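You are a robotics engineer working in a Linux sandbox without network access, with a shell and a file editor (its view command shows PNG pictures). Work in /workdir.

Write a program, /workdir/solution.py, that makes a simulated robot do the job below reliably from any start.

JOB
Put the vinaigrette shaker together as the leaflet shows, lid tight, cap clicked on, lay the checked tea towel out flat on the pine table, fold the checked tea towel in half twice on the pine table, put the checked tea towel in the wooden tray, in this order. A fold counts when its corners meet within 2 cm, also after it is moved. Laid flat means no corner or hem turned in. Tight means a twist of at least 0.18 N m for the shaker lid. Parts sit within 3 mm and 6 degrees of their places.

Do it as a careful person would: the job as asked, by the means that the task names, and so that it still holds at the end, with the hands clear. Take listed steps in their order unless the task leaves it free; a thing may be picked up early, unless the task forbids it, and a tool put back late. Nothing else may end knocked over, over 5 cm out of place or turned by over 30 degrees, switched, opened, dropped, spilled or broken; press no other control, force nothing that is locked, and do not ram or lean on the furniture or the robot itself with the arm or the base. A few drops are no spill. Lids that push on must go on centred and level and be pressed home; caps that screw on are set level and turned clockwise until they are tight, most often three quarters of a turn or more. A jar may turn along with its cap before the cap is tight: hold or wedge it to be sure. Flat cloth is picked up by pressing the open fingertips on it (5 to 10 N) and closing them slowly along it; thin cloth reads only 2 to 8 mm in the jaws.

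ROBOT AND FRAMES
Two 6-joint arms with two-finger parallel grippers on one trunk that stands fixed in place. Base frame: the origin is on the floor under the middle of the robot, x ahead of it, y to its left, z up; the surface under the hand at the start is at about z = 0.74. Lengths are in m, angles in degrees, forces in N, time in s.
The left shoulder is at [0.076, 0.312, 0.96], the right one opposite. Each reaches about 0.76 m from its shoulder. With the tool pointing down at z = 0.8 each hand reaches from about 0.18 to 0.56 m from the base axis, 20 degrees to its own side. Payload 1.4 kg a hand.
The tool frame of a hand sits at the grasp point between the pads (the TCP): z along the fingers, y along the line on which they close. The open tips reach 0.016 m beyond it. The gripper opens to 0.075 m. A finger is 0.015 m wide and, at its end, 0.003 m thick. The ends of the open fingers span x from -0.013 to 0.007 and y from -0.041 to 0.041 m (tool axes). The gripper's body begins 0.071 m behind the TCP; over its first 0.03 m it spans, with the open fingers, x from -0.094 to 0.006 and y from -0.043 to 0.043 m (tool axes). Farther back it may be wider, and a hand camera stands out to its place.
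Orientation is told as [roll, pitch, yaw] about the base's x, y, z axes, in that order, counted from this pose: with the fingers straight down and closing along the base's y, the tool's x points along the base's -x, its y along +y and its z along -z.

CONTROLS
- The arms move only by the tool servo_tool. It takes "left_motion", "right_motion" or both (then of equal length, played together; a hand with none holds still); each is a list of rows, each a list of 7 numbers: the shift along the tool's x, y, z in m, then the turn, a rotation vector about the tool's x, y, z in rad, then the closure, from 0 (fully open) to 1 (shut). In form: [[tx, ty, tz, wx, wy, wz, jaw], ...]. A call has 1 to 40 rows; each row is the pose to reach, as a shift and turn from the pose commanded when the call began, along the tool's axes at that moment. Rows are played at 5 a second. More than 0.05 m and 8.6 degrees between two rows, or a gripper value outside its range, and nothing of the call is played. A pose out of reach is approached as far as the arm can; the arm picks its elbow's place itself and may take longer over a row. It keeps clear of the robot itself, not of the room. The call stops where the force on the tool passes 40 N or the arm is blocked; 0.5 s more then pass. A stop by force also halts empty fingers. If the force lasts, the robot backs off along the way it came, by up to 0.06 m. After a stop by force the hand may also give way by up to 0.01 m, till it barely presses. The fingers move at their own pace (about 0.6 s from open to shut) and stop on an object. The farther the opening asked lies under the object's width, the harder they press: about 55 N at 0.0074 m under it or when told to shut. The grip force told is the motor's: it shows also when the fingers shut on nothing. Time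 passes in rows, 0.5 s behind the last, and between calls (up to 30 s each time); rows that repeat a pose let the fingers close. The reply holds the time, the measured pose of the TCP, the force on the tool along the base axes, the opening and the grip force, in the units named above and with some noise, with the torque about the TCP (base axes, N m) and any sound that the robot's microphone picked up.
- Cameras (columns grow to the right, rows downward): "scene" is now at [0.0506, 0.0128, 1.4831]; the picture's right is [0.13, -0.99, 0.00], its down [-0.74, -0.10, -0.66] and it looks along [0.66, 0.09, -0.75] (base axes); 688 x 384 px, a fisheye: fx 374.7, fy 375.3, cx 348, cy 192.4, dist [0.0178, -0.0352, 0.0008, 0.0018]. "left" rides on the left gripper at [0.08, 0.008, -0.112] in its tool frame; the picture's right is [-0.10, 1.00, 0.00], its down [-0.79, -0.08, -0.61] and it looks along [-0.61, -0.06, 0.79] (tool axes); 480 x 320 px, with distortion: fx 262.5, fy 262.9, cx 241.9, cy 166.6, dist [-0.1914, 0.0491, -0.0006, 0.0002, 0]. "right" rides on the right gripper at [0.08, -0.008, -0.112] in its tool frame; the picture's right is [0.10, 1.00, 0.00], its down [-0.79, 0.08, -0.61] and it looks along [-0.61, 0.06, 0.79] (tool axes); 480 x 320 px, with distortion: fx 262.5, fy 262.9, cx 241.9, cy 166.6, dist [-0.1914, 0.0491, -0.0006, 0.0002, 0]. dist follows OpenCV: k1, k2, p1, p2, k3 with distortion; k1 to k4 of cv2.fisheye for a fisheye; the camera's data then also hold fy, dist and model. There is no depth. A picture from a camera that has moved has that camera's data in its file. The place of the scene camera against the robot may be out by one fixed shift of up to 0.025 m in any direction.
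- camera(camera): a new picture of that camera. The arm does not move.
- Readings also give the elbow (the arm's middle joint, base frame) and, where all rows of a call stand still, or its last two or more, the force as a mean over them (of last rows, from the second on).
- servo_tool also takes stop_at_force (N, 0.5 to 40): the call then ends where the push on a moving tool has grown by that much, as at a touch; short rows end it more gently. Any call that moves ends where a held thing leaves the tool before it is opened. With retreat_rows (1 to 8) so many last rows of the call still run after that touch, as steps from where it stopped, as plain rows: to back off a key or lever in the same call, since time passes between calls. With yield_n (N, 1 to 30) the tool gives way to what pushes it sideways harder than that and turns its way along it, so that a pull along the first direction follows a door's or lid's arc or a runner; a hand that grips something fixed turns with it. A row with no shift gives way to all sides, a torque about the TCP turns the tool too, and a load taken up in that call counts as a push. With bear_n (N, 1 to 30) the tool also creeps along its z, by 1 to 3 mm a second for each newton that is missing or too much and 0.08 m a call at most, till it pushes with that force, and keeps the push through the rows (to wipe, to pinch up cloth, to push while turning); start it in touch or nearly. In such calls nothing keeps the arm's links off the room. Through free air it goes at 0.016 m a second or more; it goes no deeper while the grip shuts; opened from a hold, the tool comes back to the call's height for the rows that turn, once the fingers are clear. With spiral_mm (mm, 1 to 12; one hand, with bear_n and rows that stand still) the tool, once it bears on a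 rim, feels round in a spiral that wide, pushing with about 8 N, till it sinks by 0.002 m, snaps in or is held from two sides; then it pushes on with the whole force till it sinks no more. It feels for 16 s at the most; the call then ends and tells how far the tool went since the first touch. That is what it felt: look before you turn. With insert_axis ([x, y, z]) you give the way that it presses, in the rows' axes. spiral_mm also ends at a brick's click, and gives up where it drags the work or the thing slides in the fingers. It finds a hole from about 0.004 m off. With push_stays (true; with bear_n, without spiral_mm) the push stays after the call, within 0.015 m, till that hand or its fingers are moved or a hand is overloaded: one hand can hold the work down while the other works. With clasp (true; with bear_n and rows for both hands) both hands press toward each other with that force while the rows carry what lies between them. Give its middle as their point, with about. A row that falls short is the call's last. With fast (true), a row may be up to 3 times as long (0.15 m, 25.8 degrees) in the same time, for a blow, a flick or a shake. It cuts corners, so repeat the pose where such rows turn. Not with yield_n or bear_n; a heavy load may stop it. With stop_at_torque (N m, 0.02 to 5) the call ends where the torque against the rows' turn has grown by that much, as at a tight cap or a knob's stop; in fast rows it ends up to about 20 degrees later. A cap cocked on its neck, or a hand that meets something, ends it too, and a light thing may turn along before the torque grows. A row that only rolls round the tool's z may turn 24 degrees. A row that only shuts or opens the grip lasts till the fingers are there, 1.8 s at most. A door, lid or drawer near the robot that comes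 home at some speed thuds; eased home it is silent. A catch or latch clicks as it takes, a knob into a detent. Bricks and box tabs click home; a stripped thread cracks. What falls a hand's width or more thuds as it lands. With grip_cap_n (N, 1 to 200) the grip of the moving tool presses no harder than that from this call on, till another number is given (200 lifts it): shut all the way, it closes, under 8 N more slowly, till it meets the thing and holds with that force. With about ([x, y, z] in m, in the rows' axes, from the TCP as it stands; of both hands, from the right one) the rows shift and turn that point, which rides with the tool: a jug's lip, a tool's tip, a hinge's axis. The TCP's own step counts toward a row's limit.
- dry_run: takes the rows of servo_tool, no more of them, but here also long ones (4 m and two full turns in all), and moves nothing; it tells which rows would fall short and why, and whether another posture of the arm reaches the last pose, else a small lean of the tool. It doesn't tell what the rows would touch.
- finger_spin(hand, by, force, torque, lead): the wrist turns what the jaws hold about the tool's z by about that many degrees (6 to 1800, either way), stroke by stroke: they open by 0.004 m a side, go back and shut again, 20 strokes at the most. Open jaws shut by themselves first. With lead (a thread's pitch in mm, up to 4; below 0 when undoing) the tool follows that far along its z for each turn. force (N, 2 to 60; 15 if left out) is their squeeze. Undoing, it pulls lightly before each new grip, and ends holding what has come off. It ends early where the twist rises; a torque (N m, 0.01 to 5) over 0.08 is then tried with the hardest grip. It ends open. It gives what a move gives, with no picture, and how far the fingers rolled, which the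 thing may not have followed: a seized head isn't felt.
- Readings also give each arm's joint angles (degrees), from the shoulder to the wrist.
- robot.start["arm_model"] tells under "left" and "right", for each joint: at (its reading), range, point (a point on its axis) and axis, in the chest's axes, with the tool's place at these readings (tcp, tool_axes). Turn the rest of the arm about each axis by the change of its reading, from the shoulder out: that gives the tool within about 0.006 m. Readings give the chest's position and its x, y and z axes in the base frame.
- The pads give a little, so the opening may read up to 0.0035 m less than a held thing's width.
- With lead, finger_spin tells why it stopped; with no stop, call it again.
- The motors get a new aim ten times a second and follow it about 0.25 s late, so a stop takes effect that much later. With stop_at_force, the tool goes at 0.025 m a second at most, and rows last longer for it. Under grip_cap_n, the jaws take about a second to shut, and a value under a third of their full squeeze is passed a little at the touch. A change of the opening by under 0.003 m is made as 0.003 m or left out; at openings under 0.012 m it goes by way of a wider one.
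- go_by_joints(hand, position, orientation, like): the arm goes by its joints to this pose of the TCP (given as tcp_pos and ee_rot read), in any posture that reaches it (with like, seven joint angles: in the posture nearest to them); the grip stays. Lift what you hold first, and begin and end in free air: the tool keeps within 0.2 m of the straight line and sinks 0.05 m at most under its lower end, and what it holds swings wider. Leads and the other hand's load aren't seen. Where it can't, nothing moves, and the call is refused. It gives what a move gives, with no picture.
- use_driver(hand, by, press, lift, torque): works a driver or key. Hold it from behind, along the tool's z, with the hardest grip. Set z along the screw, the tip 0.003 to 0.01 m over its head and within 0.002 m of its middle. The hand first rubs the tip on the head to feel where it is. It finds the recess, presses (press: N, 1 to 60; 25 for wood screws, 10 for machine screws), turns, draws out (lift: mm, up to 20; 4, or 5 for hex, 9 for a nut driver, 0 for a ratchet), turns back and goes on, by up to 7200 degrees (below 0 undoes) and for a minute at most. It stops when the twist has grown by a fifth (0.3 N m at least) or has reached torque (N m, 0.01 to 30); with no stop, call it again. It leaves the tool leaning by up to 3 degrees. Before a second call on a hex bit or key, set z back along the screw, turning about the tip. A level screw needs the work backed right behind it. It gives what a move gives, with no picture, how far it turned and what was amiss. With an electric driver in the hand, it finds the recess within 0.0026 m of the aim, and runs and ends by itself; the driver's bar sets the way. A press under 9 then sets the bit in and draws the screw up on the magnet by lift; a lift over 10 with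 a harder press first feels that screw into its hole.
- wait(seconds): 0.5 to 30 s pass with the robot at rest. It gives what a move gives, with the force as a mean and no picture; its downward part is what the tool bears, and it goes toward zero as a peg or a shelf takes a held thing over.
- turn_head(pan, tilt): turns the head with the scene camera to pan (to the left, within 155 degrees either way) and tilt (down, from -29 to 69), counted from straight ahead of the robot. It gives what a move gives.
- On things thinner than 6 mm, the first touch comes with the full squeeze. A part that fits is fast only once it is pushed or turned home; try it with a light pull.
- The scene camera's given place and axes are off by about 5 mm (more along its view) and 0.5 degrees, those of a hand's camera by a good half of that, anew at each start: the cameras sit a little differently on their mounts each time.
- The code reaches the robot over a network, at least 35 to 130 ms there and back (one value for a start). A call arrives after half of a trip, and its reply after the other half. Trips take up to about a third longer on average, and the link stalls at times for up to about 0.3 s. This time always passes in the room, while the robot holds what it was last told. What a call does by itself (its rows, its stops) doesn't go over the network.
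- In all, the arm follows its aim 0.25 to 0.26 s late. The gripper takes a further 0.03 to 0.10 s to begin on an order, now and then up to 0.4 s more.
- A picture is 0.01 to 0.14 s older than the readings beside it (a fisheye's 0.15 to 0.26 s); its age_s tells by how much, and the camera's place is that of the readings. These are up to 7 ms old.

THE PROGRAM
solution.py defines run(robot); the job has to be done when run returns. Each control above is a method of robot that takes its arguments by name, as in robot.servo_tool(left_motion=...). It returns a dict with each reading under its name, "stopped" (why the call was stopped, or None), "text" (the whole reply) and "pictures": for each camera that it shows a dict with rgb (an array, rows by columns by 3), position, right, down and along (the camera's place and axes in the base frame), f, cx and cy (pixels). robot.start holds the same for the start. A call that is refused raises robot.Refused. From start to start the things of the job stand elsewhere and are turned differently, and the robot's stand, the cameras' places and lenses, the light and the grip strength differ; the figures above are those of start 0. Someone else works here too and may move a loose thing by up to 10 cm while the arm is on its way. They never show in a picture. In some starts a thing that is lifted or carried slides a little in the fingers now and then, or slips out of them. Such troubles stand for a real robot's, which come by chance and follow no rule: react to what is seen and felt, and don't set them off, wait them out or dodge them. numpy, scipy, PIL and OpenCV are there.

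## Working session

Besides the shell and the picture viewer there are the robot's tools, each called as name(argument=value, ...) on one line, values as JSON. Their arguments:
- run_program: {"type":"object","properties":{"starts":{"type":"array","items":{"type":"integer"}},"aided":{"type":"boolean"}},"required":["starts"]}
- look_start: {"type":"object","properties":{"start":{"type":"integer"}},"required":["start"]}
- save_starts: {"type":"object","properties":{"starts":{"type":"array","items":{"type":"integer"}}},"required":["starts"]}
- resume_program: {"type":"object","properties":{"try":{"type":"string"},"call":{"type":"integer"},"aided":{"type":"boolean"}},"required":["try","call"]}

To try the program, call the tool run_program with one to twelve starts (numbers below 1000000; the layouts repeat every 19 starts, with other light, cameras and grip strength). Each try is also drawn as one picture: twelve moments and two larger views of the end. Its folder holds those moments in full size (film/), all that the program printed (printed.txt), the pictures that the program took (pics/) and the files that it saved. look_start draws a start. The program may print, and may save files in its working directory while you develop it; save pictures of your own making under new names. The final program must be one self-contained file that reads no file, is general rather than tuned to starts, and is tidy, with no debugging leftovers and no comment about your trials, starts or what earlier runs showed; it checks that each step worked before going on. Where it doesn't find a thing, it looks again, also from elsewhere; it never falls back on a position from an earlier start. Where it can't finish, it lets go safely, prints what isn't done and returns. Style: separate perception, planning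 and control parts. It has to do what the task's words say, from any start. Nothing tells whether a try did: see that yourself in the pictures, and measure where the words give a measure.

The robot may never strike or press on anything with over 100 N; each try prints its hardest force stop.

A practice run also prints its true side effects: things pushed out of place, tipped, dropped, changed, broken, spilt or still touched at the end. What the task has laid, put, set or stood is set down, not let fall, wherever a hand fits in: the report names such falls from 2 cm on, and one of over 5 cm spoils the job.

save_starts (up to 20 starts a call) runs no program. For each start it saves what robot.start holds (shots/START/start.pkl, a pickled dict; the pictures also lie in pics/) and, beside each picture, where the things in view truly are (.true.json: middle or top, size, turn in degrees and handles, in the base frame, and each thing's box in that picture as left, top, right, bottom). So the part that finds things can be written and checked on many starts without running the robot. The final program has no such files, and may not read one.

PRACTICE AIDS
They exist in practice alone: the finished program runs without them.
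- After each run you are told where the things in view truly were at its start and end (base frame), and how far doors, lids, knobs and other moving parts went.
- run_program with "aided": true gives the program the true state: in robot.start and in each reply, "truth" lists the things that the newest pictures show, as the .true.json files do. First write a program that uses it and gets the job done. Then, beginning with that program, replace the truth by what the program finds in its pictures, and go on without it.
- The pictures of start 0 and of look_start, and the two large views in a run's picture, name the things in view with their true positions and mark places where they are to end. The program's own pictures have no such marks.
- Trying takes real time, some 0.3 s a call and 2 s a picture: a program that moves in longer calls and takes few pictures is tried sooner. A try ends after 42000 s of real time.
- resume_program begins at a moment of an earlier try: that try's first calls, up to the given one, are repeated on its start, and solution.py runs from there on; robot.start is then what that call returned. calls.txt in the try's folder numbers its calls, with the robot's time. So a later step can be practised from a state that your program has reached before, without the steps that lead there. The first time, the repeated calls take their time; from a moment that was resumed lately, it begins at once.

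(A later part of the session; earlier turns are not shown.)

```bash
cd /workdir/dev; cat src/10_geometry.py; cat src/30_planning.py
```

```text
"""Assembles the vinaigrette shaker, then lays out, folds and puts away the tea towel.

The file has five parts: geometry, perception (pictures to things), planning (things to
poses), control (poses to calls on the robot) and the job itself. Lengths are in metres,
angles in degrees, and poses are true ones: the readings are corrected by a calibration
that the robot makes at the start.
"""
import contextlib
import functools
import itertools
import math
import re
from dataclasses import dataclass, replace

import cv2
import numpy as np
from scipy import ndimage
from scipy.optimize import least_squares
from scipy.spatial import cKDTree
from scipy.spatial.transform import Rotation

TABLE = 0.74
UP = np.array([0.0, 0.0, 1.0])


class Trouble(Exception):
    """A step of the job did not work out."""


class Dropped(Trouble):
    """What a hand held has left it."""


# ======================================================================================
# Geometry
# ======================================================================================

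def vec(*parts):
    return np.hstack(parts).astype(float)


def norm(v):
    return np.linalg.norm(v, axis=-1)


def unit(v):
    return v / np.maximum(norm(v), 1e-12)[..., None]


def heading(angle):
    """The level unit vector at this angle from the base's x."""
    return vec(math.cos(math.radians(angle)), math.sin(math.radians(angle)), 0)


def bearing(v):
    return math.degrees(math.atan2(v[1], v[0]))


def wrap(angle, period=360):
    return (angle + period / 2) % period - period / 2


def angle_between(a, b):
    return math.degrees(math.acos(np.clip(unit(a) @ unit(b), -1, 1)))


def at_height(point, z):
    return vec(point[0], point[1], z)


def rotation(rotvec):
    """The matrix of a rotation vector given in degrees."""
    return cv2.Rodrigues(np.radians(np.asarray(rotvec, float)))[0]


def rotvec_of(matrix):
    return Rotation.from_matrix(matrix).as_rotvec(degrees=True)


def rotation_between(a, b):
    return rotation(unit(np.cross(a, b)) * angle_between(a, b))


def cross2(a, b):
    return a[..., 0] * b[..., 1] - a[..., 1] * b[..., 0]


FINGERS_DOWN = np.diag([-1.0, 1.0, -1.0])


def tool_axes(yaw, lean=0.0, toward=None):
    """Fingers down, turned by yaw, then their tips leant toward a bearing (yaw if none)."""
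    side = np.cross(heading(yaw if toward is None else toward), UP)
    return rotation(side * lean) @ rotation(UP * yaw) @ FINGERS_DOWN


@dataclass
class Pose:
    p: np.ndarray
    R: np.ndarray

    def shifted(self, shift):
        return Pose(self.p + shift, self.R)

    def raised(self, height):
        return self.shifted(UP * height)

    def backed(self, distance):
        return self.shifted(-self.R[:, 2] * distance)

    def turned(self, turn, about):
        return Pose(about + turn @ (self.p - about), turn @ self.R)

    def toward(self, other, share):
        return Pose(self.p + (other.p - self.p) * share,
                    self.R @ rotation(rotvec_of(self.R.T @ other.R) * share))

    def to_base(self, points):
        return self.p + points @ self.R.T

    def to_local(self, points):
        return (points - self.p) @ self.R

    def then(self, local):
        return Pose(self.to_base(local.p), self.R @ local.R)

    def inverse(self):
        return Pose(-self.p @ self.R, self.R.T)


class Chain:
    """The kinematics of one arm, with its joints' stiffness and friction."""

    LOW = np.array([-148.0, -88, 35, -88, -88, -118])
    HIGH = np.array([148.0, 118, 175, 88, 88, 118])
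    AXES = np.array([[0.0, 0, 1], [0, 1, 0], [0, 1, 0], [0, 1, 0], [0, 0, 1], [1, 0, 0]])
    LINKS = np.array([[0.02, 0, 0], [0, 0, 0.264], [0.245, 0, 0.06], [0.074, 0, 0], [0, 0, 0],
                      [0.1663, 0, -0.044]])
    ZERO = np.array([0.0, 0, 90, 0, 0, 0])
    FLANGE = np.array([[0.0, 0, 1], [0, 1, 0], [-1, 0, 0]])
    WRIST = np.array([-0.044, 0, -0.1663])
    STIFFNESS = np.radians([80.0, 75, 80, 14, 10, 10])
    HAND_BALLS = np.array([[-0.044, 0, -0.125], [-0.044, 0, -0.085], [-0.035, 0, -0.045], [-0.015, 0, -0.005],
                           [0.08, 0, -0.112]])
    RADII = vec([0.06] * 2, [0.046] * 5, [0.065] * 3, 0.035, 0.055, 0.048, 0.04, 0.025, 0.025)

    def __init__(self, side):
        self.base = vec(0.06, 0.3 * side, 0.96)

    def frames(self, q):
        """The tool's pose, and a point on each joint's axis with that axis."""
        p, R, points, axes = self.base, np.eye(3), [], []
        for axis, angle, link in zip(self.AXES, q - self.ZERO, self.LINKS):
            points.append(p)
            axes.append(R @ axis)
            R = R @ rotation(axis * angle)
            p = p + R @ link
        return Pose(p, R @ self.FLANGE), np.array(points), np.array(axes)

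    def forward(self, q):
        return self.frames(q)[0]

    def balls(self, q):
        """The centres of the balls, of RADII, that enclose forearm, wrist and hand."""
        pose, points, axes = self.frames(q)
        return np.vstack([np.linspace(points[2], points[3], 8)[:7], np.linspace(points[3], points[4], 3),
                          points[4] + 0.07 * axes[4], pose.to_base(self.HAND_BALLS)])

    def inverse(self, pose):
        """The joint angles for a pose, or None where it is too far away."""
        wrist = pose.to_base(self.WRIST) - self.base
        pan = bearing(wrist)
        local = rotation(-UP * pan) @ pose.R
        yaw = math.asin(min(max(local[1, 2], -1), 1))
        pitch = math.atan2(-local[2, 2], local[0, 2])
        hand = rotation((0, math.degrees(pitch), 0)) @ rotation(UP * math.degrees(yaw))
        rest = hand.T @ local @ self.FLANGE.T
        out = math.hypot(wrist[0], wrist[1]) - 0.02 - 0.074 * math.cos(pitch)
        up = wrist[2] + 0.074 * math.sin(pitch)
        upper, fore = 0.264, math.hypot(0.245, 0.06)
        cosine = (out * out + up * up - upper * upper - fore * fore) / (2 * upper * fore)
        if abs(cosine) > 1:
            return None
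        bend = math.acos(cosine)
        shoulder = math.atan2(out, up) - math.atan2(fore * math.sin(bend), upper + fore * cosine)
        elbow = bend + math.atan2(0.06, 0.245)
        return np.degrees([math.radians(pan), shoulder, elbow, pitch - shoulder - elbow + math.pi / 2,
                           yaw, math.atan2(rest[2, 1], rest[1, 1])])

    def true_pose(self, q, errors):
        """Where the tool is at a reading, given six joint offsets and the base's shift (mm)."""
        return self.forward(q + errors[:6] + self._sag(q)).shifted(errors[6:9] / 1000)

    def reading_for(self, pose, errors):
        q = self.inverse(pose.shifted(-errors[6:9] / 1000))
        return None if q is None else q - errors[:6] - self._sag(q - errors[:6])

    @staticmethod
    def _sag(q):
        """The wrist droops as the hand is held out."""
        return vec(0, 0, 0, 0.65 * math.sin(math.radians(q[1] + q[2] + q[3])), 0, 0)

    def margin(self, q):
        return -99.0 if q is None else min((q - self.LOW).min(), (self.HIGH - q).min())

    def deflection(self, q, force):
        """How far the joints' aims have to lead for the tool to push with this force."""
        pose, points, axes = self.frames(q)
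        return np.cross(axes, pose.p - points) @ force / self.STIFFNESS

    def play(self, q):
        """How far each joint trails its aim by friction. The shoulder's grows with its load."""
        pose, points, axes = self.frames(q)
        lever = np.cross(points[[2, 3, 5]] - points[1], -UP) @ axes[1]
        load = abs(lever @ (10.8, 7.1, 13.0))
        return vec(0.42, 0.33 + 0.11 * load, 0.88, 0.85, 0.7, 0.8)


# ======================================================================================
# Planning
# ======================================================================================

WIDEST = 0.075
OVERHEAD = 0.935
PLATFORM_FRONT, PLATFORM_TOP = 0.137, 0.89


def box_points(x, y, z):
    """Points all over the faces of a box, given its three ranges."""
    points = np.stack(np.meshgrid(*(np.linspace(*span, int((span[1] - span[0]) / 0.012) + 2) for span in (x, y, z))), -1)
    inner = np.zeros(points.shape[:3], bool)
    inner[1:-1, 1:-1, 1:-1] = True
    return points[~inner]


BODY_BOXES = [((-0.095, 0.012), (-0.08, 0.08), (-0.16, -0.066)), ((0.02, 0.095), (-0.022, 0.022), (-0.14, -0.097))]
BODY_POINTS = np.vstack([box_points(*box) for box in BODY_BOXES])
BODY_CORNERS = np.array([corner for box in BODY_BOXES for corner in itertools.product(*box)])


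def gripper_points(gap):
    """Points on the gripper, in the tool frame. Each finger is a wedge that widens backward."""
    fingers = []
    for z in np.arange(0.016, -0.066, -0.008):
        back = np.interp(z, (-0.065, -0.022, 0, 0.016), (-0.09, -0.04, -0.02, -0.009))
        for x in np.linspace(back, 0.006, int(-back / 0.009) + 2):
            fingers += [(x, side * (gap / 2 + out), z) for side in (-1, 1) for out in (0, 0.003 + 0.28 * (0.016 - z))]
    return np.vstack([fingers, BODY_POINTS])


def platform_gaps(points):
    return np.maximum(points[:, 0] - PLATFORM_FRONT, points[:, 2] - PLATFORM_TOP)


class Room:
    """What a gripper has to keep clear of."""

    def __init__(self, layout, parts, heap=True):
        heights = layout.heights * (layout.heights > BOARD_HEIGHT)
        if heap:
            depth = WORKTOP.cell * ndimage.distance_transform_edt(layout.heap)
            heights = np.maximum(heights, np.minimum(2 * depth, 0.075))
        self.layout = layout
        points = np.vstack([WORKTOP.points(TABLE + heights)[heights > 0]] + [part.surface() for part in parts])
        self.tree, self.plan = cKDTree(points), cKDTree(points[:, :2])

    def distance(self, points):
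        """How far the nearest of the points is from anything but the table, up to 3 cm."""
        return min(self.tree.query(points, distance_upper_bound=0.03)[0].min(), platform_gaps(points).min(), 0.03)

    def clearance(self, pose, gap):
        """The same for a gripper. Its fingertips may come near the table, the rest of it not."""
        local = gripper_points(gap)
        points = pose.to_base(local)
        over = points[:, 2] - TABLE - BOARD_HEIGHT * (self.layout.board.distance(points) < 0)
        return min(self.distance(points), (over + 0.008 * (local[:, 2] > -0.01)).min())

    def elbow_room(self, places):
        """The level distance of places from the nearest thing."""
        return self.plan.query(np.asarray(places)[..., :2])[0]


def body_gaps(balls):
    """How much room an arm's balls have before the robot keeps them from its own platform and trunk."""
    x, y, z = balls.T
    beyond = np.array([[x - 0.181, z - 0.854], [x, abs(y) - 0.2]])
    return np.linalg.norm(np.maximum(beyond, 0), axis=1).min(0) - Chain.RADII


def body_gap(arm, q):
    return body_gaps(arm.chain.balls(q)).min()


def arm_gaps(postures):
    """The room between the two arms at {arm: joint angles}: for each ball of one, and for the grippers' bodies."""
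    these, those = (arm.chain.balls(q) for arm, q in postures.items())
    this, that = (arm.chain.forward(q) for arm, q in postures.items())
    points = that.to_local(this.to_base(BODY_POINTS[::3]))
    bodies = [norm(points - np.clip(points, *np.transpose(box))).min() for box in BODY_BOXES]
    return vec((norm(these[:, None] - those) - Chain.RADII[:, None] - Chain.RADII).min(0), bodies)


def arm_gap(arms, poses):
    """The least room between the two arms at {arm: Pose}; an arm that is not named stays where it is."""
    return arm_gaps({arm: arm.joints_for(poses[arm]) if arm in poses else arm.goal for arm in arms}).min()


def leant_into_reach(arm, pose, margin=5, about=None):
    """The pose, leant about its TCP or another point no more than it takes for the arm to reach it; or None."""
    side = np.cross(heading(arm.outward(pose.p)), UP)
    for lean in sorted(range(-39, 121, 3), key=abs):
        leant = pose.turned(rotation(side * lean), pose.p if about is None else about)
        if arm.margin(leant) > margin:
            return leant
    return None


def reaching(arm, point, yaw=None, lean=0.0):
    """A pose at a point, as near to this yaw and outward lean as the arm can do."""
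    out = arm.outward(point)
    yaw = out if yaw is None else out + np.clip(wrap(yaw - out), -100, 100)
    pose = leant_into_reach(arm, Pose(vec(point), tool_axes(yaw, lean, out)))
    if pose is None:
        raise Trouble(f"the {arm.name} arm does not reach {np.round(point, 2)}")
    return pose


def overhead(arm, pose, height=OVERHEAD):
    """The pose, raised to a height at which the hand passes over everything."""
    raised = Pose(at_height(pose.p, max(pose.p[2], height)), pose.R)
    return leant_into_reach(arm, raised) or reaching(arm, raised.p)


def parking(arm):
    return Pose(vec(0.2, 0.5 * arm.side, 1.0), tool_axes(40 * arm.side, 10))


def board_viewpoints(arm, board):
    """Poses, high over the parts, from which a hand's camera sees the board in varied ways."""
    x, y = board.centre
    if arm.side > 0:
        places = [(0.24, y + 0.02, 0.94, 0), (x - 0.02, y + 0.09, 0.94, -80), (0.44, y - 0.02, 0.95, -110),
                  (x - 0.02, y - 0.09, 0.94, 75), (0.26, y - 0.17, 0.97, 40), (0.40, y - 0.2, 0.96, 70)]
    else:
        places = [(0.23, y - 0.17, 0.96, 25), (0.26, y - 0.24, 0.94, 65), (0.36, y - 0.20, 0.95, 95),
                  (0.42, y - 0.27, 0.93, 125), (0.34, y - 0.36, 0.98, 90)]
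    return [reaching(arm, vec(point), yaw) for *point, yaw in places]


def tray_viewpoints(arm, tray):
    x, y = tray.centre
    places = [(x + 0.02, y - 0.02, 0.95, 40), (x + 0.09, y, 0.96, -10), (x, y - 0.03, 0.95, -95)]
    return [reaching(arm, vec(point), yaw) for *point, yaw in places]


def search_viewpoints(arm, board, wide):
    """Poses from which the camera covers where the parts may be; `wide` gives other ones."""
    y = board.centre[1]
    if wide:
        places = [(0.3, y + 0.16, 1.0, 30), (0.48, y + 0.1, 0.97, -60), (0.5, y - 0.1, 0.97, 0),
                  (0.42, y - 0.27, 0.97, -30), (0.27, y - 0.25, 0.97, -100), (0.27, y - 0.05, 0.97, 60)]
    else:
        places = [(0.3, y + 0.05, 0.97, -60), (0.47, y, 0.96, -20), (0.45, y - 0.17, 0.96, -40), (0.3, y - 0.17, 0.97, 30)]
    return [reaching(arm, vec(point), yaw) for *point, yaw in places]


def close_viewpoints(arm, part, room):
    """Two poses from which the camera sees a part from close by and from different sides: end on, if a small one lies."""
    point = vec(np.clip(part.middle[0], 0.26, 0.5), part.middle[1], max(part.surface()[:, 2].max() + 0.07, 0.86))
    poses, yaws = [], arm.outward(point) + vec(-45, 45)
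    if 45 < part.tilt < 135 and not part.kind.tall:
        yaws = bearing(part.axis) + vec(0, 180)
    for yaw in yaws:
        choices = [reaching(arm, point + UP * rise, yaw) for rise in (0, 0.04, 0.08)]
        poses.append(next((pose for pose in choices if room.clearance(pose, WIDEST) > 0.025), choices[-1]))
    return poses


@dataclass
class Grasp:
    """How a kind of part is taken: the TCP's height over its foot, and the squeeze."""
    height: float
    force: float


GRASPS = {BOTTLE: Grasp(0.105, 35), STRAINER: Grasp(0.0245, 20), LID: Grasp(0.02, 45), CAP: Grasp(0.02, 40),
          OPEN_SHAKER: Grasp(0.105, 35), SHAKER: Grasp(LID_SEAT + 0.02, 45)}


def gap_for(kind):
    return min(2 * kind.radius + 0.022, WIDEST)


def awkwardness(arm, pose, room, gap, rise=0.04):
    """The cost of a pose that is come at from above; infinite where it can't be used."""
    poses = (pose, pose.raised(rise))
    margin = min(arm.margin(each) for each in poses)
    clearance = min(room.clearance(each, gap) for each in poses) if margin > 3 else 0
    if clearance < 0.005:
        return math.inf
    q = arm.joints_for(pose)
    spare = body_gap(arm, q)
    if spare < -0.004:
        return math.inf
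    return 3 * max(1 - margin / 15, 0) + 4 * max(1 - clearance / 0.02, 0) + 6 * max(1 - spare / 0.03, 0) + abs(q[5]) / 120


def best(options):
    """The choice of the cheapest (cost, choice), or None if none can be used."""
    cost, choice = min(options, key=lambda option: option[0], default=(math.inf, None))
    return choice if cost < math.inf else None


def spun(pose, angle):
    return Pose(pose.p, pose.R @ rotation(UP * angle))


def plan_grasp(arm, part, room):
    """The tool's pose for taking a part that stands or leans, or None."""
    options, gap = [], gap_for(part.kind)
    for (lean, aside), spin in itertools.product([(lean, 0) for lean in range(-30, 31, 10)] + [(-35, 0.005)], range(0, 360, 15)):
        tips = Pose(vec(aside, 0, GRASPS[part.kind].height - 0.01), tool_axes(0, lean))
        pose = spun(part.pose, spin).then(tips.backed(0.01))
        options.append((awkwardness(arm, pose, room, gap) + abs(lean) / 8 + 1000 * aside + 8 * abs(pose.R[2, 1]), pose))
    return best(options)


def plan_placing(arm, grip, goal, room, roll=None, step=5):
    """The tool's pose that puts a part, held at `grip` in the tool frame, in the place of `goal`.

    The part is round, so the tool may be anywhere about it: by choice at this wrist roll.
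    """
    options = []
    for spin in range(0, 360, step):
        pose = goal.pose.turned(rotation(UP * spin), goal.middle).then(grip.inverse())
        cost = awkwardness(arm, pose, room, gap_for(goal.kind))
        if roll is not None and cost < math.inf:
            cost += abs(arm.joints_for(pose)[5] - roll) / 8
        options.append((cost, pose))
    return best(options)


def free_places(arm, room, radius, clear):
    """Level places, in easy reach, for a foot of this radius, with their costs: `clear` off all else is best."""
    layout = room.layout
    points = Grid((0.27, 0.52), (-0.15, 0.55), 0.01).points(TABLE).reshape(-1, 3)
    edge, space = layout.board.distance(points), room.elbow_room(points)
    points[edge < 0, 2] += BOARD_HEIGHT
    reach = norm((points - arm.chain.base)[:, :2])
    usable = (abs(edge) > radius + 0.012) & (space > radius + 0.025) & (reach < 0.42) & (reach > 0.26)
    usable &= layout.at(points, grown(layout.bare, -22)) > 0
    costs = 40 * np.maximum(clear - space, 0) + 8 * abs(reach - 0.34)
    return points[usable], costs[usable]


def plan_site(arm, room, bottle):
    """Where to stand the bottle for the work: on the pine by choice, where its rim shows best."""
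    points, costs = free_places(arm, room, BOTTLE.radius, 0.11)
    left_of_board = points[:, 1] > room.layout.board.centre[1]
    costs = costs + 0.7 * (points[:, 2] > TABLE) + 0.7 * left_of_board + 2 * norm((points - bottle.middle)[:, :2])
    return best(zip(costs, points))


def plan_stand(arm, room):
    """Where the shaker is to end: beyond the board from where the towel will lie."""
    points, costs = free_places(arm, room, BOTTLE.radius, 0.11)
    return best(zip(costs + 20 * abs(room.layout.board.centre[1] + 0.24 - points[:, 1]), points))


def standing(kind, foot):
    return Part(kind, Pose(vec(foot), np.eye(3)))


@dataclass
class Move:
    """How a part is taken, how it is to lie afterward, and the tool's pose that sets it down so."""
    grasp: Pose
    goal: Part
    placing: Pose


def fallen_grasps(arm, part, room, pitches, wanted):
    """The usable (cost, grasp) choices across a fallen part, cheapest first.

    At a positive pitch the fingers point toward its foot.
    """
    kind, options = part.kind, []
    height = 0.07 if kind.tall else 0.013 if part.tilt < 120 else min(0.013, kind.height - 0.013)
    ways = [bearing(-part.axis)] if part.tilt < 170 else range(0, 360, 30)
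    for pitch, way, side in itertools.product(pitches, ways, (0, 180)):
        pose = Pose(part.at(height), tool_axes(way + side, pitch, way)).backed(0 if kind.tall else 0.009)
        options.append((awkwardness(arm, pose, room, gap_for(kind)) + abs(pitch - wanted) / 20, pose))
    return sorted((option for option in options if option[0] < math.inf), key=lambda option: option[0])


def turned_in_hand(part, grasp, turn, place):
    """The part, taken with a grasp, turned by a rotation vector and set down on a place."""
    pose = grasp.then(grip_on(part, grasp))
    return resting(Part(part.kind, pose.turned(rotation(turn), pose.p)), place)


def raisings(arm, part, site, room):
    """The (cost, Move) choices that stand a fallen part on the site, or turn it at least a quarter toward that."""
    for cost, grasp in fallen_grasps(arm, part, room, range(30, 61, 5), 50)[:20]:
        for most in (105,) if part.kind.tall else (105, 97, 90) if part.kind is STRAINER else (105, 90, 78):
            goal = turned_in_hand(part, grasp, unit(np.cross(UP, grasp.R[:, 2])) * min(part.tilt, most), site)
            if placing := plan_placing(arm, grip_on(part, grasp), goal, room, step=20):
                yield cost + awkwardness(arm, placing, room, gap_for(part.kind)) + (105 - most) / 4, Move(grasp, goal, placing)
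                break


def relayings(arm, part, site, room):
    """The (cost, Move) choices that lay a lying part where, and turn it so that, it is easily raised."""
    kind, (points, costs) = part.kind, free_places(arm, room, 0.045, 0.1)
    for (cost, grasp), point in itertools.product(fallen_grasps(arm, part, room, range(-40, 41, 10), 0)[:3], points[np.argsort(costs)][:60:6]):
        for turn in (90, -90, 135, -135, 180):
            goal = turned_in_hand(part, grasp, UP * (arm.outward(point) + turn - bearing(part.axis)), point)
            placing = goal.pose.then(grip_on(part, grasp).inverse())
            level = len({room.layout.board.distance(goal.at(share * kind.height)) < 0.005 for share in (0, 0.5, 1)}) == 1
            if level and room.distance(goal.surface()) > 0.015 and awkwardness(arm, placing, room, gap_for(kind)) < 4:
                for later, _ in itertools.islice(raisings(arm, goal, site, room), 1):
                    yield cost + later, Move(grasp, goal, placing)


def plan_raising(arm, part, room):
    """The next Move toward standing a fallen part up, or None."""
    site = plan_site(arm, room, part)
    options = list(raisings(arm, part, site, room))
    if part.tilt < 170 and not any(cost < (5 if part.kind.tall else 16) for cost, _ in options):
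        options += [(cost + 1, move) for cost, move in itertools.islice(relayings(arm, part, site, room), 8)]
    return best(options)


STROKE, THREAD_PITCH = 105, 0.004
MEETING = vec(0.36, 0.22, 0.99)


def screwing_grasp(arm, point):
    """The pose at a point from which the wrist has its whole stroke to turn clockwise."""
    return reaching(arm, point, arm.outward(point) + STROKE)


def screwing(arm, centre, angle):
    """The poses that turn what the tool holds clockwise about an upright, as far as the arm can."""
    poses = []
    for turned in np.linspace(0, angle, math.ceil(abs(angle) / 5) + 1)[1:]:
        pose = arm.target.turned(rotation(-UP * turned), centre).raised(-THREAD_PITCH * max(turned, 0) / 360)
        if arm.margin(pose) < 3:
            break
        poses.append(pose)
    return poses


def bottle_hold(arm, shaker):
    """The level pose in which this arm holds the bottle that hangs from its lid."""
    point = shaker.at(0.025)
    return Pose(point, tool_axes(arm.outward(point), 90))
```

```bash
cd /workdir/dev; ls -t *.py | head -60 | tr '\n' ' '; echo; ls /workdir/runs | tail -75 | tr '\n' ' '; echo; grep -h "pinched\|fold1\|fold2" /workdir/runs/10[2-5]*/trace.txt | grep -A1 -B0 "fold1\|'right'.*'left'" | cut -c1-220 | head -70
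```

```text
g2.py dbg.py g1.py dry.py build.py y1.py f3.py fk2.py f2.py f1.py fk.py a6.py a5.py a4.py replay.py a3.py z2.py a2.py a1.py q3.py uvs.py y0.py q2.py q1.py w2.py xv.py e8.py xu.py e7.py xt.py e6.py e5.py e4.py e2.py e3.py e1.py xs.py xp.py xo.py xn.py z.py xm.py s2.py s1.py r2.py xl.py xk.py r1.py t1.py xj.py d9.py xi.py fake.py d8.py d7.py w1.py d6.py o2.py o3.py o1.py 
066_start62 067_start62 068_start62 069_start62 070_start62 071_start62 072_start62 073_start62 074_start62 075_start62 076_start62 077_start62 078_start62 079_start62 080_start62 081_start62 082_start62 083_start62 084_start62 085_start62 086_start62 087_start62 088_start62 089_start62 090_start62 091_start62 092_start62 093_start62 094_start62 095_start62 096_start62 097_start62 098_start62 099_start62 100_start62 101_start62 102_start62 103_start76 103_start77 103_start78 103_start79 103_start80 103_start81 103_start82 103_start83 103_start85 103_start88 103_start90 103_start92 104_start100 104_start103 104_start104 104_start105 104_start106 104_start108 104_start110 104_start112 104_start113 104_start95 104_start96 104_start98 105_start114 105_start115 105_start116 105_start117 105_start118 105_start120 105_start121 105_start123 105_start126 105_start128 105_start130 105_start132 106_start117 107_start123 
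[817] fold1 [367, 251] uv [[11, -10], [0, 0], [-352, -1], [-330, -10]] z [8, 10, 8, 8] max 363
[817] checkpoint fold1
[834] pinched [('right', 0.003, 77, 32, 'holds c1 at [137. -33. -24.]'), ('left', 0.003, -103, 8, 'holds c3 at [-171. -182.   -0.]')]
[846] fold2 [189, 257] uv [[-1, -13], [20, 2], [0, 0], [14, -3]] z [1, 1, 19, 7] max 27
--
[513] fold1 [377, 252] uv [[-335, -13], [-280, 25], [37, 5], [0, 0]] z [1, 1, 7, 27] max 372
[513] checkpoint fold1
[532] pinched [('right', 0.0037, 76, 29, 'holds c1 at [-93.  53. -10.]'), ('left', 0.0082, -104, 8, 'holds c1 at [-145. -144.   -2.]')]
[544] fold2 [196, 252] uv [[0, 0], [19, -6], [-8, 25], [60, 0]] z [1, 1, 1, 1] max 72
--
[705] fold1 [361, 249] uv [[-359, -8], [-353, 1], [0, 0], [-4, -9]] z [5, 1, 6, 5] max 359
[705] checkpoint fold1
[723] pinched [('right', 0.0032, 81, 29, 'holds c1 at [-141.   18.  -20.]'), ('left', 0.0024, -99, 9, 'holds c1 at [-185. -171.   -9.]')]
[735] fold2 [205, 249] uv [[0, 0], [1, 14], [-3, 23], [8, 2]] z [8, 3, 1, 1] max 24
--
[492] fold1 [363, 251] uv [[0, 0], [1, 7], [357, 8], [356, 5]] z [5, 1, 1, 2] max 357
[492] checkpoint fold1
[513] pinched [('right', 0.0032, 81, 29, 'holds c0 at [-138.    8.  -20.]'), ('left', 0.0029, -100, 9, 'holds c2 at [ 116. -230.   -3.]')]
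[525] fold2 [196, 258] uv [[0, 0], [-23, 26], [-21, 32], [1, 22]] z [6, 4, 2, 2] max 38
```

```bash
cd /workdir/dev; for r in /workdir/runs/10[67]*; do echo $r; grep -v "settle\|pressed\|carry\|level" $r/trace.txt | cut -c1-200 | head -24; done
```

```text
/workdir/runs/106_start117
[415] before [363, 501] 18 z [1, 1, 1, 25] sides [494, 336, 469, 340] diag [606, 569] open 0.97 top 0.765
[430] swept (-1, 1) left [ 3.9 -5.6  6.9] [12, -11, 1] moved [[-4, 33], [-29, 4], [-27, -2], [-8, 4]] z [2, 1, 1, 24] sides [466, 338, 464, 332] diag [564, 583] open 0.91 top 0.764
[439] swept (1, -1) right [-8.3  4.9  5.8] [-16, 23, 0] moved [[44, -33], [25, -45], [20, -32], [46, -28]] z [3, 1, 1, 24] sides [457, 334, 465, 336] diag [553, 585] open 0.9 top 0.764
[441] after [366, 502] 18
[449] swept (1, 1) left [-6.2  0.   4.1] [-3, -8, -1] moved [[8, 10], [36, 35], [51, 54], [3, 49]] z [1, 1, 1, 24] sides [479, 351, 465, 336] diag [612, 553] open 0.93 top 0.764
[457] swept (-1, -1) right [2.9 3.  1.1] [7, 2, 1] moved [[-19, -10], [-2, -12], [-7, -29], [-25, -16]] z [1, 1, 1, 24] sides [476, 344, 452, 329] diag [602, 541] open 0.9 top 0.764
[459] after [366, 502] 18
[466] checkpoint smooth
/workdir/runs/107_start123
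[452] before [364, 502] 7 z [3, 8, 1, 1] sides [485, 350, 495, 353] diag [612, 594] open 0.98 top 0.754
[468] swept (-1, 1) left [ 3.3 -3.9  4.7] [1, -5, 1] moved [[0, 29], [-29, 19], [-35, 0], [-8, 14]] z [4, 7, 1, 1] sides [474, 345, 480, 346] diag [568, 610] open 0.91 top 0.754
[476] swept (1, -1) right [-5.4  0.5  2.4] [-2, 4, -5] moved [[14, -13], [9, -18], [9, -7], [15, -16]] z [4, 8, 1, 1] sides [469, 344, 489, 348] diag [570, 611] open 0.91 top 0.755
[478] after [365, 503] 8
[487] swept (1, 1) left [-6.2 -1.5  4.6] [-4, -4, 0] moved [[11, 20], [50, 16], [57, 42], [10, 47]] z [3, 8, 1, 1] sides [467, 351, 486, 345] diag [615, 563] open 0.9 top 0.758
[495] swept (-1, -1) right [4.3 5.7 7.1] [23, 17, 1] moved [[-27, 8], [-3, -7], [-4, -16], [-38, -9]] z [11, 8, 1, 1] sides [454, 349, 483, 335] diag [612, 547] open 0.86 top 0.763
[497] after [325, 468] 27
[504] checkpoint smooth
```

```bash
cd /workdir/dev; cat g1.py; python3 z2.py 106_start117 414 470 4 0.9; cat v9.py | head -20
```

```text
def plan_blade(arms, arm, points, way, room):
    options=[]; out=arm.outward(points[-1])
    for turn,lean in itertools.product(range(-135,136,15),range(-40,45,4)):
        axes=tool_axes(out+turn,lean,out); poses=[tips_at(at_height(p,TABLE),axes) for p in points]
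        slant=abs(math.degrees(math.asin(axes[2,0]))); skew=abs(wrap(bearing(axes[:,1])-way,180))
        cost=slant/8+(skew/35)**2+abs(lean)/30
        if cost<9: options.append((cost+max(awkwardness(arm,p,room,0.0) for p in poses),poses))
    return best(options)
def sweep(job,sheet,pin,arm,signs,light=3.5,firm=11):
    tip=np.array(signs)*sheet.size/2; inward=-unit(np.array(signs,float))
    start,end=sheet.at(*(tip+inward*0.085)),sheet.at(*(tip-inward*0.005)); hold=sheet.at(*(-tip-inward*0.075))
    way=bearing(end-start); rig=job.rig
    poses=next(filter(None,(plan_blade(rig.arms,arm,[start,end+unit(start-end)*d],way,job.room) for d in (0,0.012,0.025,0.04))),None); pp=plan_blade(rig.arms,pin,[hold],way,job.room)
    if poses is None or pp is None: trace('no reach',poses is None,pp is None,start,end,level=0); return
    goals={arm:poses[0],pin:pp[0]}
    rig.follow({a:[overhead(a,p),p.raised(0.03)] if norm((a.target.p-p.p)[:2])>0.12 else [a.target.raised(0.03),p.raised(0.03)] for a,p in goals.items()},gap=0.004)
    job.press({pin:pp[0]},firm); sag=job.press({arm:poses[0]},light)[arm]
    c0=C()
    rig.straight({arm:poses[1].raised(sag)},pace=0.01,push={arm:-UP*light+heading(way)*1.5},free=False)
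    f=arm.force.copy(); miss=arm.pose.p-arm.target.p
    rig.straight({a:a.pose.raised(0.04) for a in goals},pace=0.015)
    rig.look(); trace('swept',signs,arm.name,f.round(1),mm(miss),'moved',mm((C()-c0)[:,:2]),'z',mm(C()[:,2]-TABLE),*sides(),level=0)
def closeups(job,sheet):
    L,R=job.rig.arms
    for sx in (-1,1):
        pts={a:sheet.at(sx*sheet.size[0]/2,a.side*sheet.size[1]/2) for a in (L,R)}
        job.rig.follow({a:[reaching(a,vec(min(p[0]+0.02,0.5),p[1],0.84),a.outward(p))] for a,p in pts.items()},hold=3)
        for a in (L,R): job.rig.look(a)
    park(job.rig)
def smooth(job):
    L,R=job.rig.arms
    S=Sheet(job.survey(),0); trace('before',mm(S.size),mm(S.raggedness()),'z',mm(C()[:,2]-TABLE),*sides(),level=0); closeups(job,S)
    for sx in (-1,1):
        sweep(job,S,R,L,(sx,1)); sweep(job,S,L,R,(-sx,-1)); park(job.rig); S=Sheet(job.survey(),0)
        trace('after',mm(S.size),mm(S.raggedness()),level=0)
    closeups(job,S); mark('smooth',job)
from env import *
import sys
def mark(v):
    im=np.ascontiguousarray(v.rgb).copy(); t=v.truth.get('checked tea towel')
    for k,c in enumerate(t['own_corners'] if t else []):
        p=v.project(np.array(c)).astype(int); cv2.circle(im,tuple(map(int,p)),2,(0,0,255),-1); cv2.putText(im,str(k),(int(p[0])+4,int(p[1])-4),0,0.45,(0,0,255),1)
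    return im
if __name__=='__main__':
    ims=[]
    for a in sys.argv[1].split(','):
        r,lo,hi=a.split(':'); L=load_log(r); vs=[v for v in L['views'] if int(lo)<=v.call<=int(hi) and (not v.fisheye or len(sys.argv)>4)]; print([v.call for v in vs])
        ims+=[mark(v)[50:370,150:630] if v.fisheye else mark(v) for v in vs]
    show(ims,int(sys.argv[2]),float(sys.argv[3]))
```

View /workdir/view/a.png

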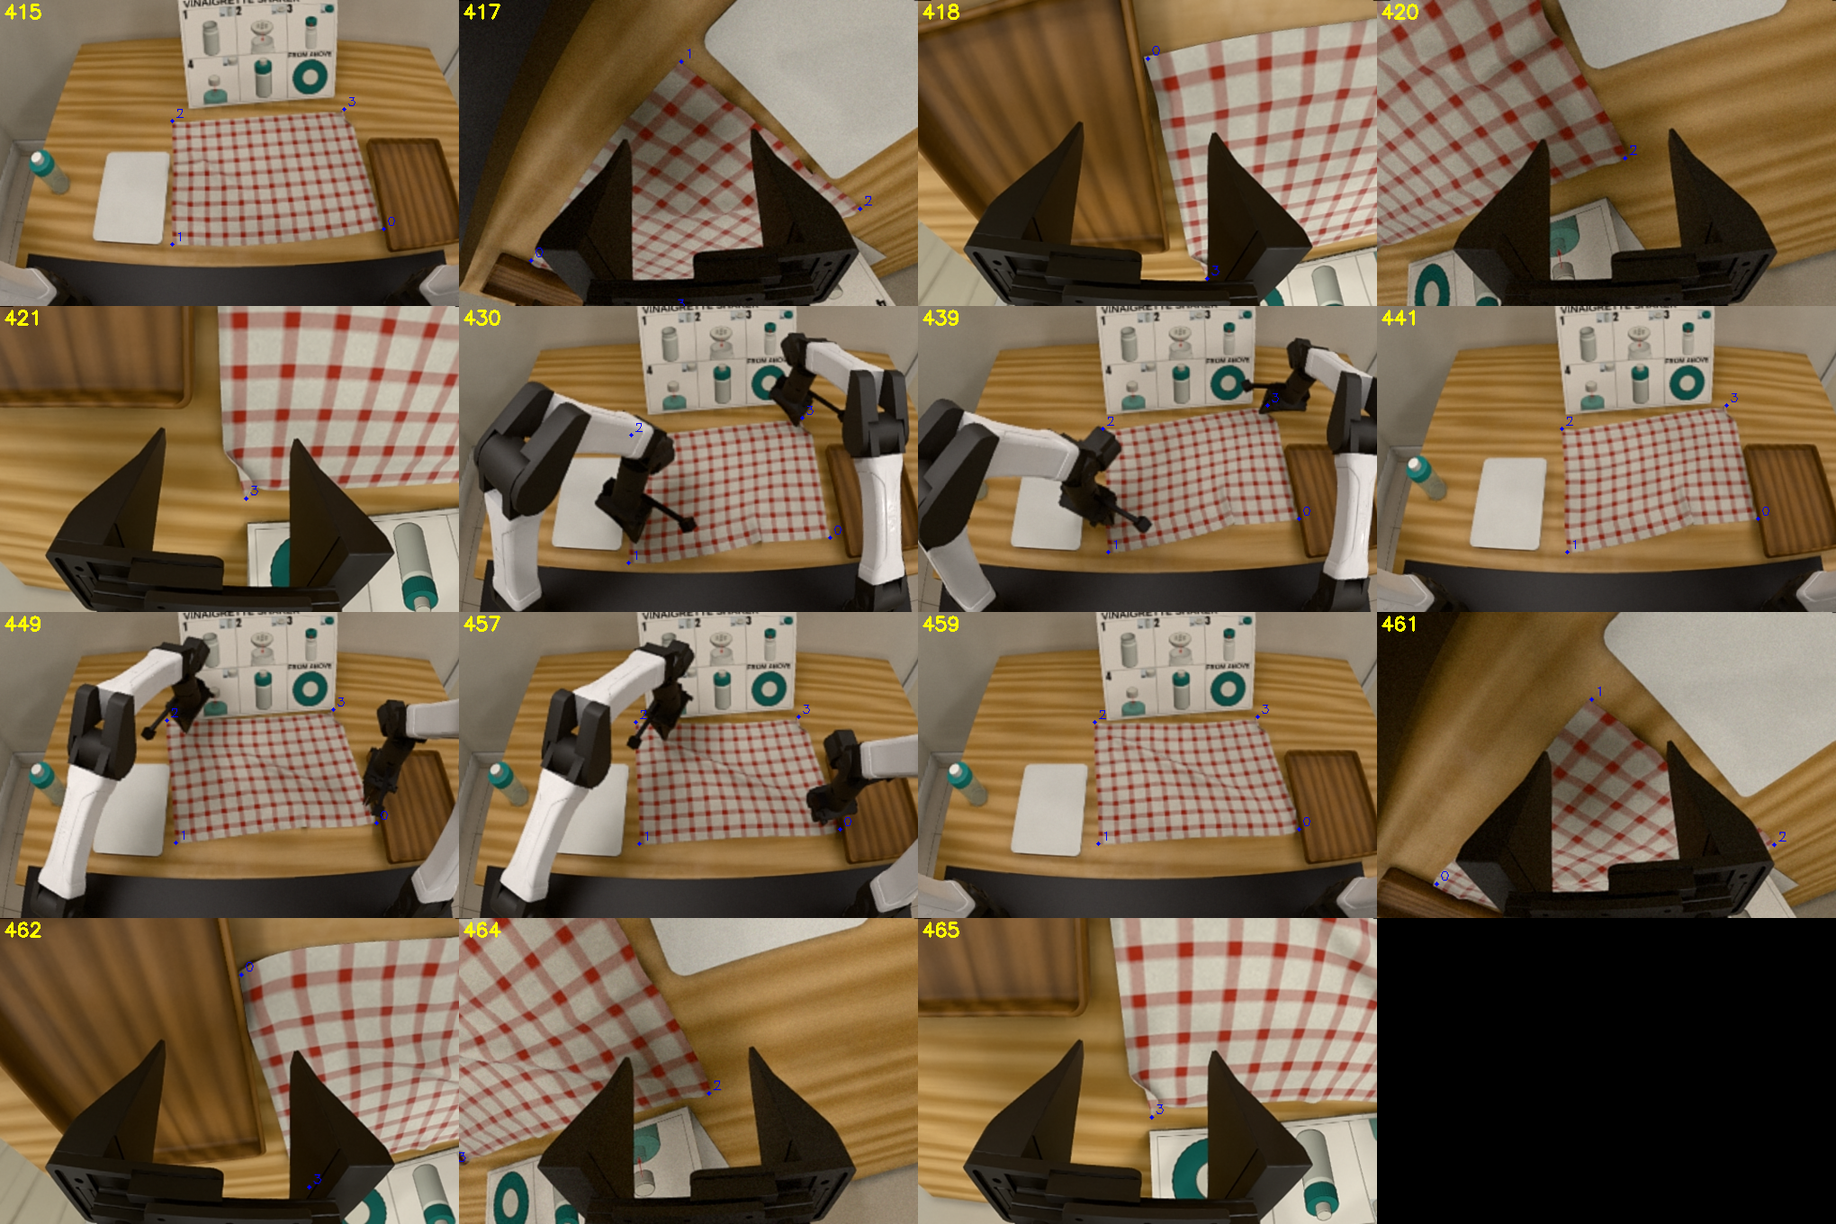

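```bash
cd /workdir/runs; for r in 09[2-9]* 10[0-5]*; do grep -h " fold1 \| fold2 \| turned \| stowed " $r/trace.txt 2>/dev/null | grep -v checkpoint | sed "s/^/${r:0:3}${r:9} /" | tr -d ',' | cut -c1-130; done | head -90
```

```text
09262 [411] fold1 c1-c0 [-185 460 6] c2-c3 [-178 459 4] c3-c0 [-12 6 0] max 502 502 open 0.51 top 0.753
09262 [423] turned c1-c0 [-293 396 6] c2-c3 [-287 393 -1] c3-c0 [-13 4 1] max 498 498 open 0.51 top 0.753
09262 [452] fold2 c1-c0 [-2 0 -6] c2-c3 [-25 20 5] c3-c0 [-20 7 -2] max 53 52 open 0.27 top 0.774
09362 [456] fold2 c1-c0 [-108 41 -9] c2-c3 [-11 1 -2] c3-c0 [-63 135 -7] max 155 155 open 0.27 top 0.779
09462 [465] fold2 c1-c0 [-11 14 -7] c2-c3 [-53 44 3] c3-c0 [-17 -1 0] max 82 82 open 0.27 top 0.77
09662 [480] fold2 c1-c0 [-20 31 -5] c2-c3 [37 -20 -18] c3-c0 [-14 -11 8] max 76 75 open 0.24 top 0.785
09762 [461] fold2 c1-c0 [4 8 0] c2-c3 [-43 28 -8] c3-c0 [100 -4 6] max 100 100 open 0.3 top 0.774
09862 [447] fold1 c1-c0 [26 30 -4] c2-c3 [18 31 0] c3-c0 [330 -112 -4] max 357 357 open 0.47 top 0.757
09962 [447] fold1 c1-c0 [2 -14 -2] c2-c3 [6 -18 9] c3-c0 [341 -63 -5] max 356 356 open 0.5 top 0.762
10062 [496] fold2 c1-c0 [3 -24 -3] c2-c3 [-10 -27 0] c3-c0 [38 3 -10] max 45 44 open 0.28 top 0.767
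10162 [478] fold2 uv [[18 -19] [-8 -7] [12 13]] z [10 6 1 2] max 33
105114 [817] fold1 [367 251] uv [[11 -10] [0 0] [-352 -1] [-330 -10]] z [8 10 8 8] max 363
105114 [846] fold2 [189 257] uv [[-1 -13] [20 2] [0 0] [14 -3]] z [1 1 19 7] max 27
105114 [859] turned [188 259] uv [[0 -14] [20 2] [0 0] [15 -4]] z [1 1 19 8] max 27
105114 [879] stowed uv [[-24 -7] [-8 6] [0 0] [-10 2]] z [9 6 23 15] max 28
105117 [513] fold1 [377 252] uv [[-335 -13] [-280 25] [37 5] [0 0]] z [1 1 7 27] max 372
105117 [544] fold2 [196 252] uv [[0 0] [19 -6] [-8 25] [60 0]] z [1 1 1 1] max 72
105117 [555] turned [196 255] uv [[0 0] [18 -6] [-9 24] [60 0]] z [1 1 1 1] max 73
105117 [575] stowed uv [[-3 -36] [-6 -33] [0 0] [8 -35]] z [13 12 40 6] max 50
105118 [705] fold1 [361 249] uv [[-359 -8] [-353 1] [0 0] [-4 -9]] z [5 1 6 5] max 359
105118 [735] fold2 [205 249] uv [[0 0] [1 14] [-3 23] [8 2]] z [8 3 1 1] max 24
105118 [751] turned [203 251] uv [[0 0] [1 15] [-4 23] [9 3]] z [8 3 1 1] max 24
105118 [773] stowed uv [[25 -28] [17 -12] [0 0] [15 -21]] z [18 11 31 6] max 40
105123 [492] fold1 [363 251] uv [[0 0] [1 7] [357 8] [356 5]] z [5 1 1 2] max 357
105123 [525] fold2 [196 258] uv [[0 0] [-23 26] [-21 32] [1 22]] z [6 4 2 2] max 38
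105123 [537] turned [198 262] uv [[22 -27] [0 0] [3 6] [24 -4]] z [3 4 2 2] max 38
105123 [556] stowed uv [[4 -37] [0 0] [2 5] [8 -9]] z [10 16 9 6] max 42
```

```bash
cd /workdir/dev; python3 - <<'E'
from ed import *
sub('/workdir/dev/g2.py','''            self.work_jaws({arm: arm.target for arm in arms}, 0.045, rows=4)
            self.rig.straight({arm: arm.target.shifted(along * wipe) for arm in arms}, pace=0.015)
        self.release(*arms)
''','''            self.work_jaws({arm: arm.target for arm in arms}, 0.02, rows=4); self.grips.clear(); spy("opened"); trace('opened',*uv(way),sides()[-1],[mm(fingertips(a)[2]-TABLE) for a in arms],level=0)
            self.carry({arm: [replace(station_of(arm), point=station_of(arm).point + along * wipe)] for arm in arms}, 0.012)
        self.release(*arms,gap=0.02 if wipe else 0.045)
''')
sub('/workdir/dev/g2.py','''    looks(job,[S.at(a*S.size[0]/2,-S.size[1]/2) for a in (-1,0,1)]); return S''','''    looks(job,[S.at(a*S.size[0]/2,-S.size[1]/2) for a in (-1,0,1)]*LOOK); return S''')
sub('/workdir/dev/g2.py','''def looks(''','''LOOK=0
def looks(''')
E
python3 dry.py g2.py Folder 'LOOK=1; S=Sheet(job.survey(),0); S=F1(job,S)' 105_start123:flat 2>&1 | tail -30
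```

```text
[0] hang uv [[-483, -51], [0, 0], [54, -346], [-438, -401]] z [3, 8, 1, 1] max 612
[0] down uv [[-483, -51], [0, 0], [54, -346], [-438, -401]] z [3, 8, 1, 1] max 612
[0] opened uv [[-483, -51], [0, 0], [54, -346], [-438, -401]] z [3, 8, 1, 1] max 612 0.754 [12, 12]
[0] fold1 [364, 502] uv [[-4, -485], [0, 0], [350, 15], [349, -480]] z [3, 8, 1, 1] max 612 0.754
rows 362
```

```bash
cd /workdir/runs; for r in 10[45]*; do grep -h "flat?\| hem \|TROUBLE\| laid " $r/trace.txt 2>/dev/null | grep -v checkpoint | python3 -c "
import sys,re
o=[]
for l in sys.stdin:
    w=l.split()
    if w[1]=='laid':
        z=[round(1000*(float(x.split()[2])-0.74)) for x in re.findall(r'\[([^\]]+)\]',l)[1:]]; o.append(f'L{w[2]}:{w[4]} z{z}'.replace(', ',','))
    elif w[1]=='hem': o.append('hem'+w[2]+':'+w[3])
    elif w[1]=='flat?': o.append('rag'+w[5]+''.join(w[6:10]).replace(',','')[:6])
    else: o.append('T:'+' '.join(w[2:])[-32:])
print('$r'[:3],'$r'[9:],' '.join(o))
"; done
```

```text
104 100 
104 103 T:ded pose is now the measured one T:ap on the cap cannot be made out T:ap on the cap cannot be made out
104 104 T:he lid is no longer where it was
104 105 
104 106 T:ded pose is now the measured one T:ded pose is now the measured one T:ded pose is now the measured one T:ap on the cap cannot be made out T:ap on the cap cannot be made out
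104 108 T:ded pose is now the measured one
104 110 T:ded pose is now the measured one
104 112 T:ded pose is now the measured one
104 113 
104 95 
104 96 
104 98 T:ded pose is now the measured one T:d has not got hold of the bottle T:he lid the shaker does not stand T:he lid the shaker does not stand
105 114 T: thing left the tool; the comman T: thing left the tool; the comman T: thing left the tool; the comman T:ap on the cap catches on the rim T:ap on the cap catches on the rim T:ap on the cap catches on the rim T:he cap is no longer where it was L0:0.37 z[3,81,1,85] L1:0.89 z[1,1,12,7] rag31[0111] hem1:509 L2:0.93 z[2,1,1,7] rag19[1001] hem-1:490 L3:0.9 z[2,2,1,8] rag10[1000]
105 115 T: no way to set the strainer down T:rainer is no longer where it was T:rainer is no longer where it was T:rainer is no longer where it was L0:0.51 z[2,10,1,1] T:ft hand has no hold on the towel L1:0.23 z[40,23,4,11] L2:0.46 z[20,5,1,11] L3:0.49 z[13,15,7,12] L4:0.37 z[27,1,17,14]
105 116 T:rainer is no longer where it was T:rainer is no longer where it was T:rainer is no longer where it was T:rainer is no longer where it was L0:0.16 z[1,1,1,1] L1:0.35 z[17,1,19,1] L2:0.36 z[23,1,19,4] L3:0.39 z[10,2,12,1] L4:0.47 z[61,23,11,7]
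105 117 T:he lid is no longer where it was L0:0.66 z[1,8,3,16] hem-1:508 L1:0.91 z[3,1,1,20] rag13[0111] hem1:486 L2:0.97 z[1,1,1,25] rag18[1101] hem-1:505 L3:0.94 z[1,1,2,24] rag14[1110]
105 118 T: cap on the cap does not go home T:ap on the cap cannot be made out T:ap on the cap cannot be made out T:ap on the cap cannot be made out L0:0.46 z[3,8,1,3] L1:0.98 z[7,7,1,1] rag12[1111] hem1:496 L2:0.94 z[5,3,4,2] rag16[1001]
105 120 T:e is no way to take the strainer T:e is no way to take the strainer T:e is no way to take the strainer T:e is no way to take the strainer L0:0.44 z[1,1,7,1] L1:0.78 z[6,4,1,1] rag55[1101] hem-1:482 L2:0.77 z[6,1,1,1] rag22[0110 hem1:500 L3:0.9 z[8,1,19,1] rag29[0100 L4:0.4 z[4,1,9,1]
105 121 T:e is no way to take the strainer T:e is no way to take the strainer T:e is no way to take the strainer T:e is no way to take the strainer L0:0.52 z[2,1,1,20] L1:0.44 z[14,5,14,2] L2:0.4 z[19,11,49,7] T:ht hand has no hold on the towel L3:0.15 z[11,1,11,31] L4:0.5 z[1,1,1,1]
105 123 T:rainer is no longer where it was L0:0.39 z[2,24,4,9] L1:0.98 z[3,8,1,1] rag7[1111]
105 126 L0:0.57 z[1,13,1,3] L1:0.39 z[47,1,15,1] L2:0.42 z[9,8,1,14] L3:0.39 z[40,7,8,14] L4:0.46 z[1,31,1,6]
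105 128 L0:0.53 z[2,10,7,1] L1:0.69 z[20,14,1,4] L2:0.31 z[12,10,1,1] L3:0.95 z[8,3,1,1] rag12[1100]
105 130 L0:0.52 z[1,16,1,1] L1:0.93 z[11,9,1,1] rag17[0111] hem1:501 L2:0.92 z[9,13,2,4] rag23[1001] hem-1:501 L3:0.92 z[10,8,2,1] rag14[0000] L4:0.4 z[2,2,2,1]
105 132 T:ap on the cap cannot be made out T:ap on the cap cannot be made out T:ap on the cap cannot be made out T:ap on the cap cannot be made out L0:0.42 z[3,1,1,1] L1:0.44 z[23,7,47,1] L2:0.96 z[20,1,5,2] rag25[1010 L3:0.97 z[19,1,1,1] rag29[1110 hem1:496 L4:0.96 z[20,1,7,1] rag27[1010
```

```bash
cd /workdir/runs; for r in 105_start{126,121,116,115}; do echo == $r; grep -h " pinched \| trailed \| shown \| laid " $r/trace.txt | grep -v checkpoint | python3 -c "
import sys,re
o=[]
for l in sys.stdin:
    w=l.split(None,2); s=w[2].strip()
    if w[1]=='laid': print(' '.join(o),'=>',s.split()[2]); o=[]
    elif w[1]=='pinched': o+= [m[0][0].upper()+':'+m[1]+'@'+str(round(sum(float(x)**2 for x in m[2].split())**.5)) for m in re.findall(r\"'(left|right)'.*?holds (c\d) at \[([^\]]+)\]\",s)]
    elif w[1]=='trailed': o.append('tr'+s.split('), ')[-1].split(',')[0])
    else: o.append('shown'+re.sub(r'np.|_|\[-?\d+, -?\d+, -?\d+\]|[ :]','',s).replace('False','F').replace('True','T'))
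"; done
```

```text
== 105_start126
R:c3@39 tr180 tr180 tr180 L:c1@26 shown1[(84,T,288,{0})] => 0.57
R:c0@17 tr80 L:c2@39 shown1[(103,F,441,{1}),(105,T,303,{3})] shown-1[(98,T,297,{3}),(103,T,432,{1})] => 0.39
R:c3@19 tr180 tr180 tr180 L:c1@50 shown1[(86,T,295,{0})] shown-1[(96,T,261,{0})] => 0.42
R:c0@16 tr180 tr72 L:c2@57 shown1[(98,T,273,{3})] shown-1[(75,T,292,{3})] => 0.39
R:c3@23 tr91 L:c2@100 shown1[] shown-1[] => 0.46
== 105_start121
R:c3@43 tr81 L:c1@20 shown1[(99,T,357,{2}),(81,T,304,{0})] => 0.52
R:c0@10 tr98 L:c2@14 shown1[(72,T,459,{1}),(101,T,300,{3})] shown-1[(114,F,273,{3}),(83,T,438,{1})] L:c1@23 => 0.44
R:c2@10 tr75 L:c0@38 shown1[(103,F,436,{3}),(101,T,270,{1})] shown-1[(104,T,265,{1}),(85,T,407,{3})] => 0.4
R:c3@12 => 0.15
R:c0@20 tr66 L:c0@16 shown1[(104,T,299,{1}),(120,F,211,{})] => 0.5
== 105_start116
R:c3@31 tr74 L:c2@81 shown1[(95,T,308,{1})] => 0.16
R:c1@23 tr73 L:c2@50 shown1[(103,T,304,{}),(81,T,430,{})] shown-1[(114,T,304,{}),(114,F,437,{}),(92,F,490,{})] => 0.35
R:c3@33 tr77 L:c3@38 shown1[(71,F,443,{}),(85,T,274,{})] shown-1[(93,T,267,{3})] => 0.36
R:c3@29 tr89 L:c2@11 shown1[(42,F,455,{1}),(102,F,430,{1}),(121,F,291,{3})] shown-1[(95,F,436,{1}),(100,F,507,{})] => 0.39
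R:c1@27 tr180 tr180 tr180 L:c3@29 shown1[(60,F,420,{}),(90,T,305,{2})] => 0.47
== 105_start115
R:c3@23 tr105 L:c1@21 shown1[(124,F,415,{2}),(93,T,285,{0}),(20,F,482,{})] => 0.51
R:c0@15 tr94 L:c2@31 shown1[] L:c1@26 => 0.23
R:c1@37 tr68 L:c0@45 shown1[(86,T,299,{1})] => 0.46
R:c1@9 tr96 L:c3@16 shown1[(109,T,298,{2})] shown-1[(101,T,307,{2}),(89,F,451,{0})] => 0.49
R:c0@5 tr67 L:c2@26 shown1[(23,F,482,{}),(86,F,453,{1})] shown-1[(93,F,509,{})] => 0.37
```

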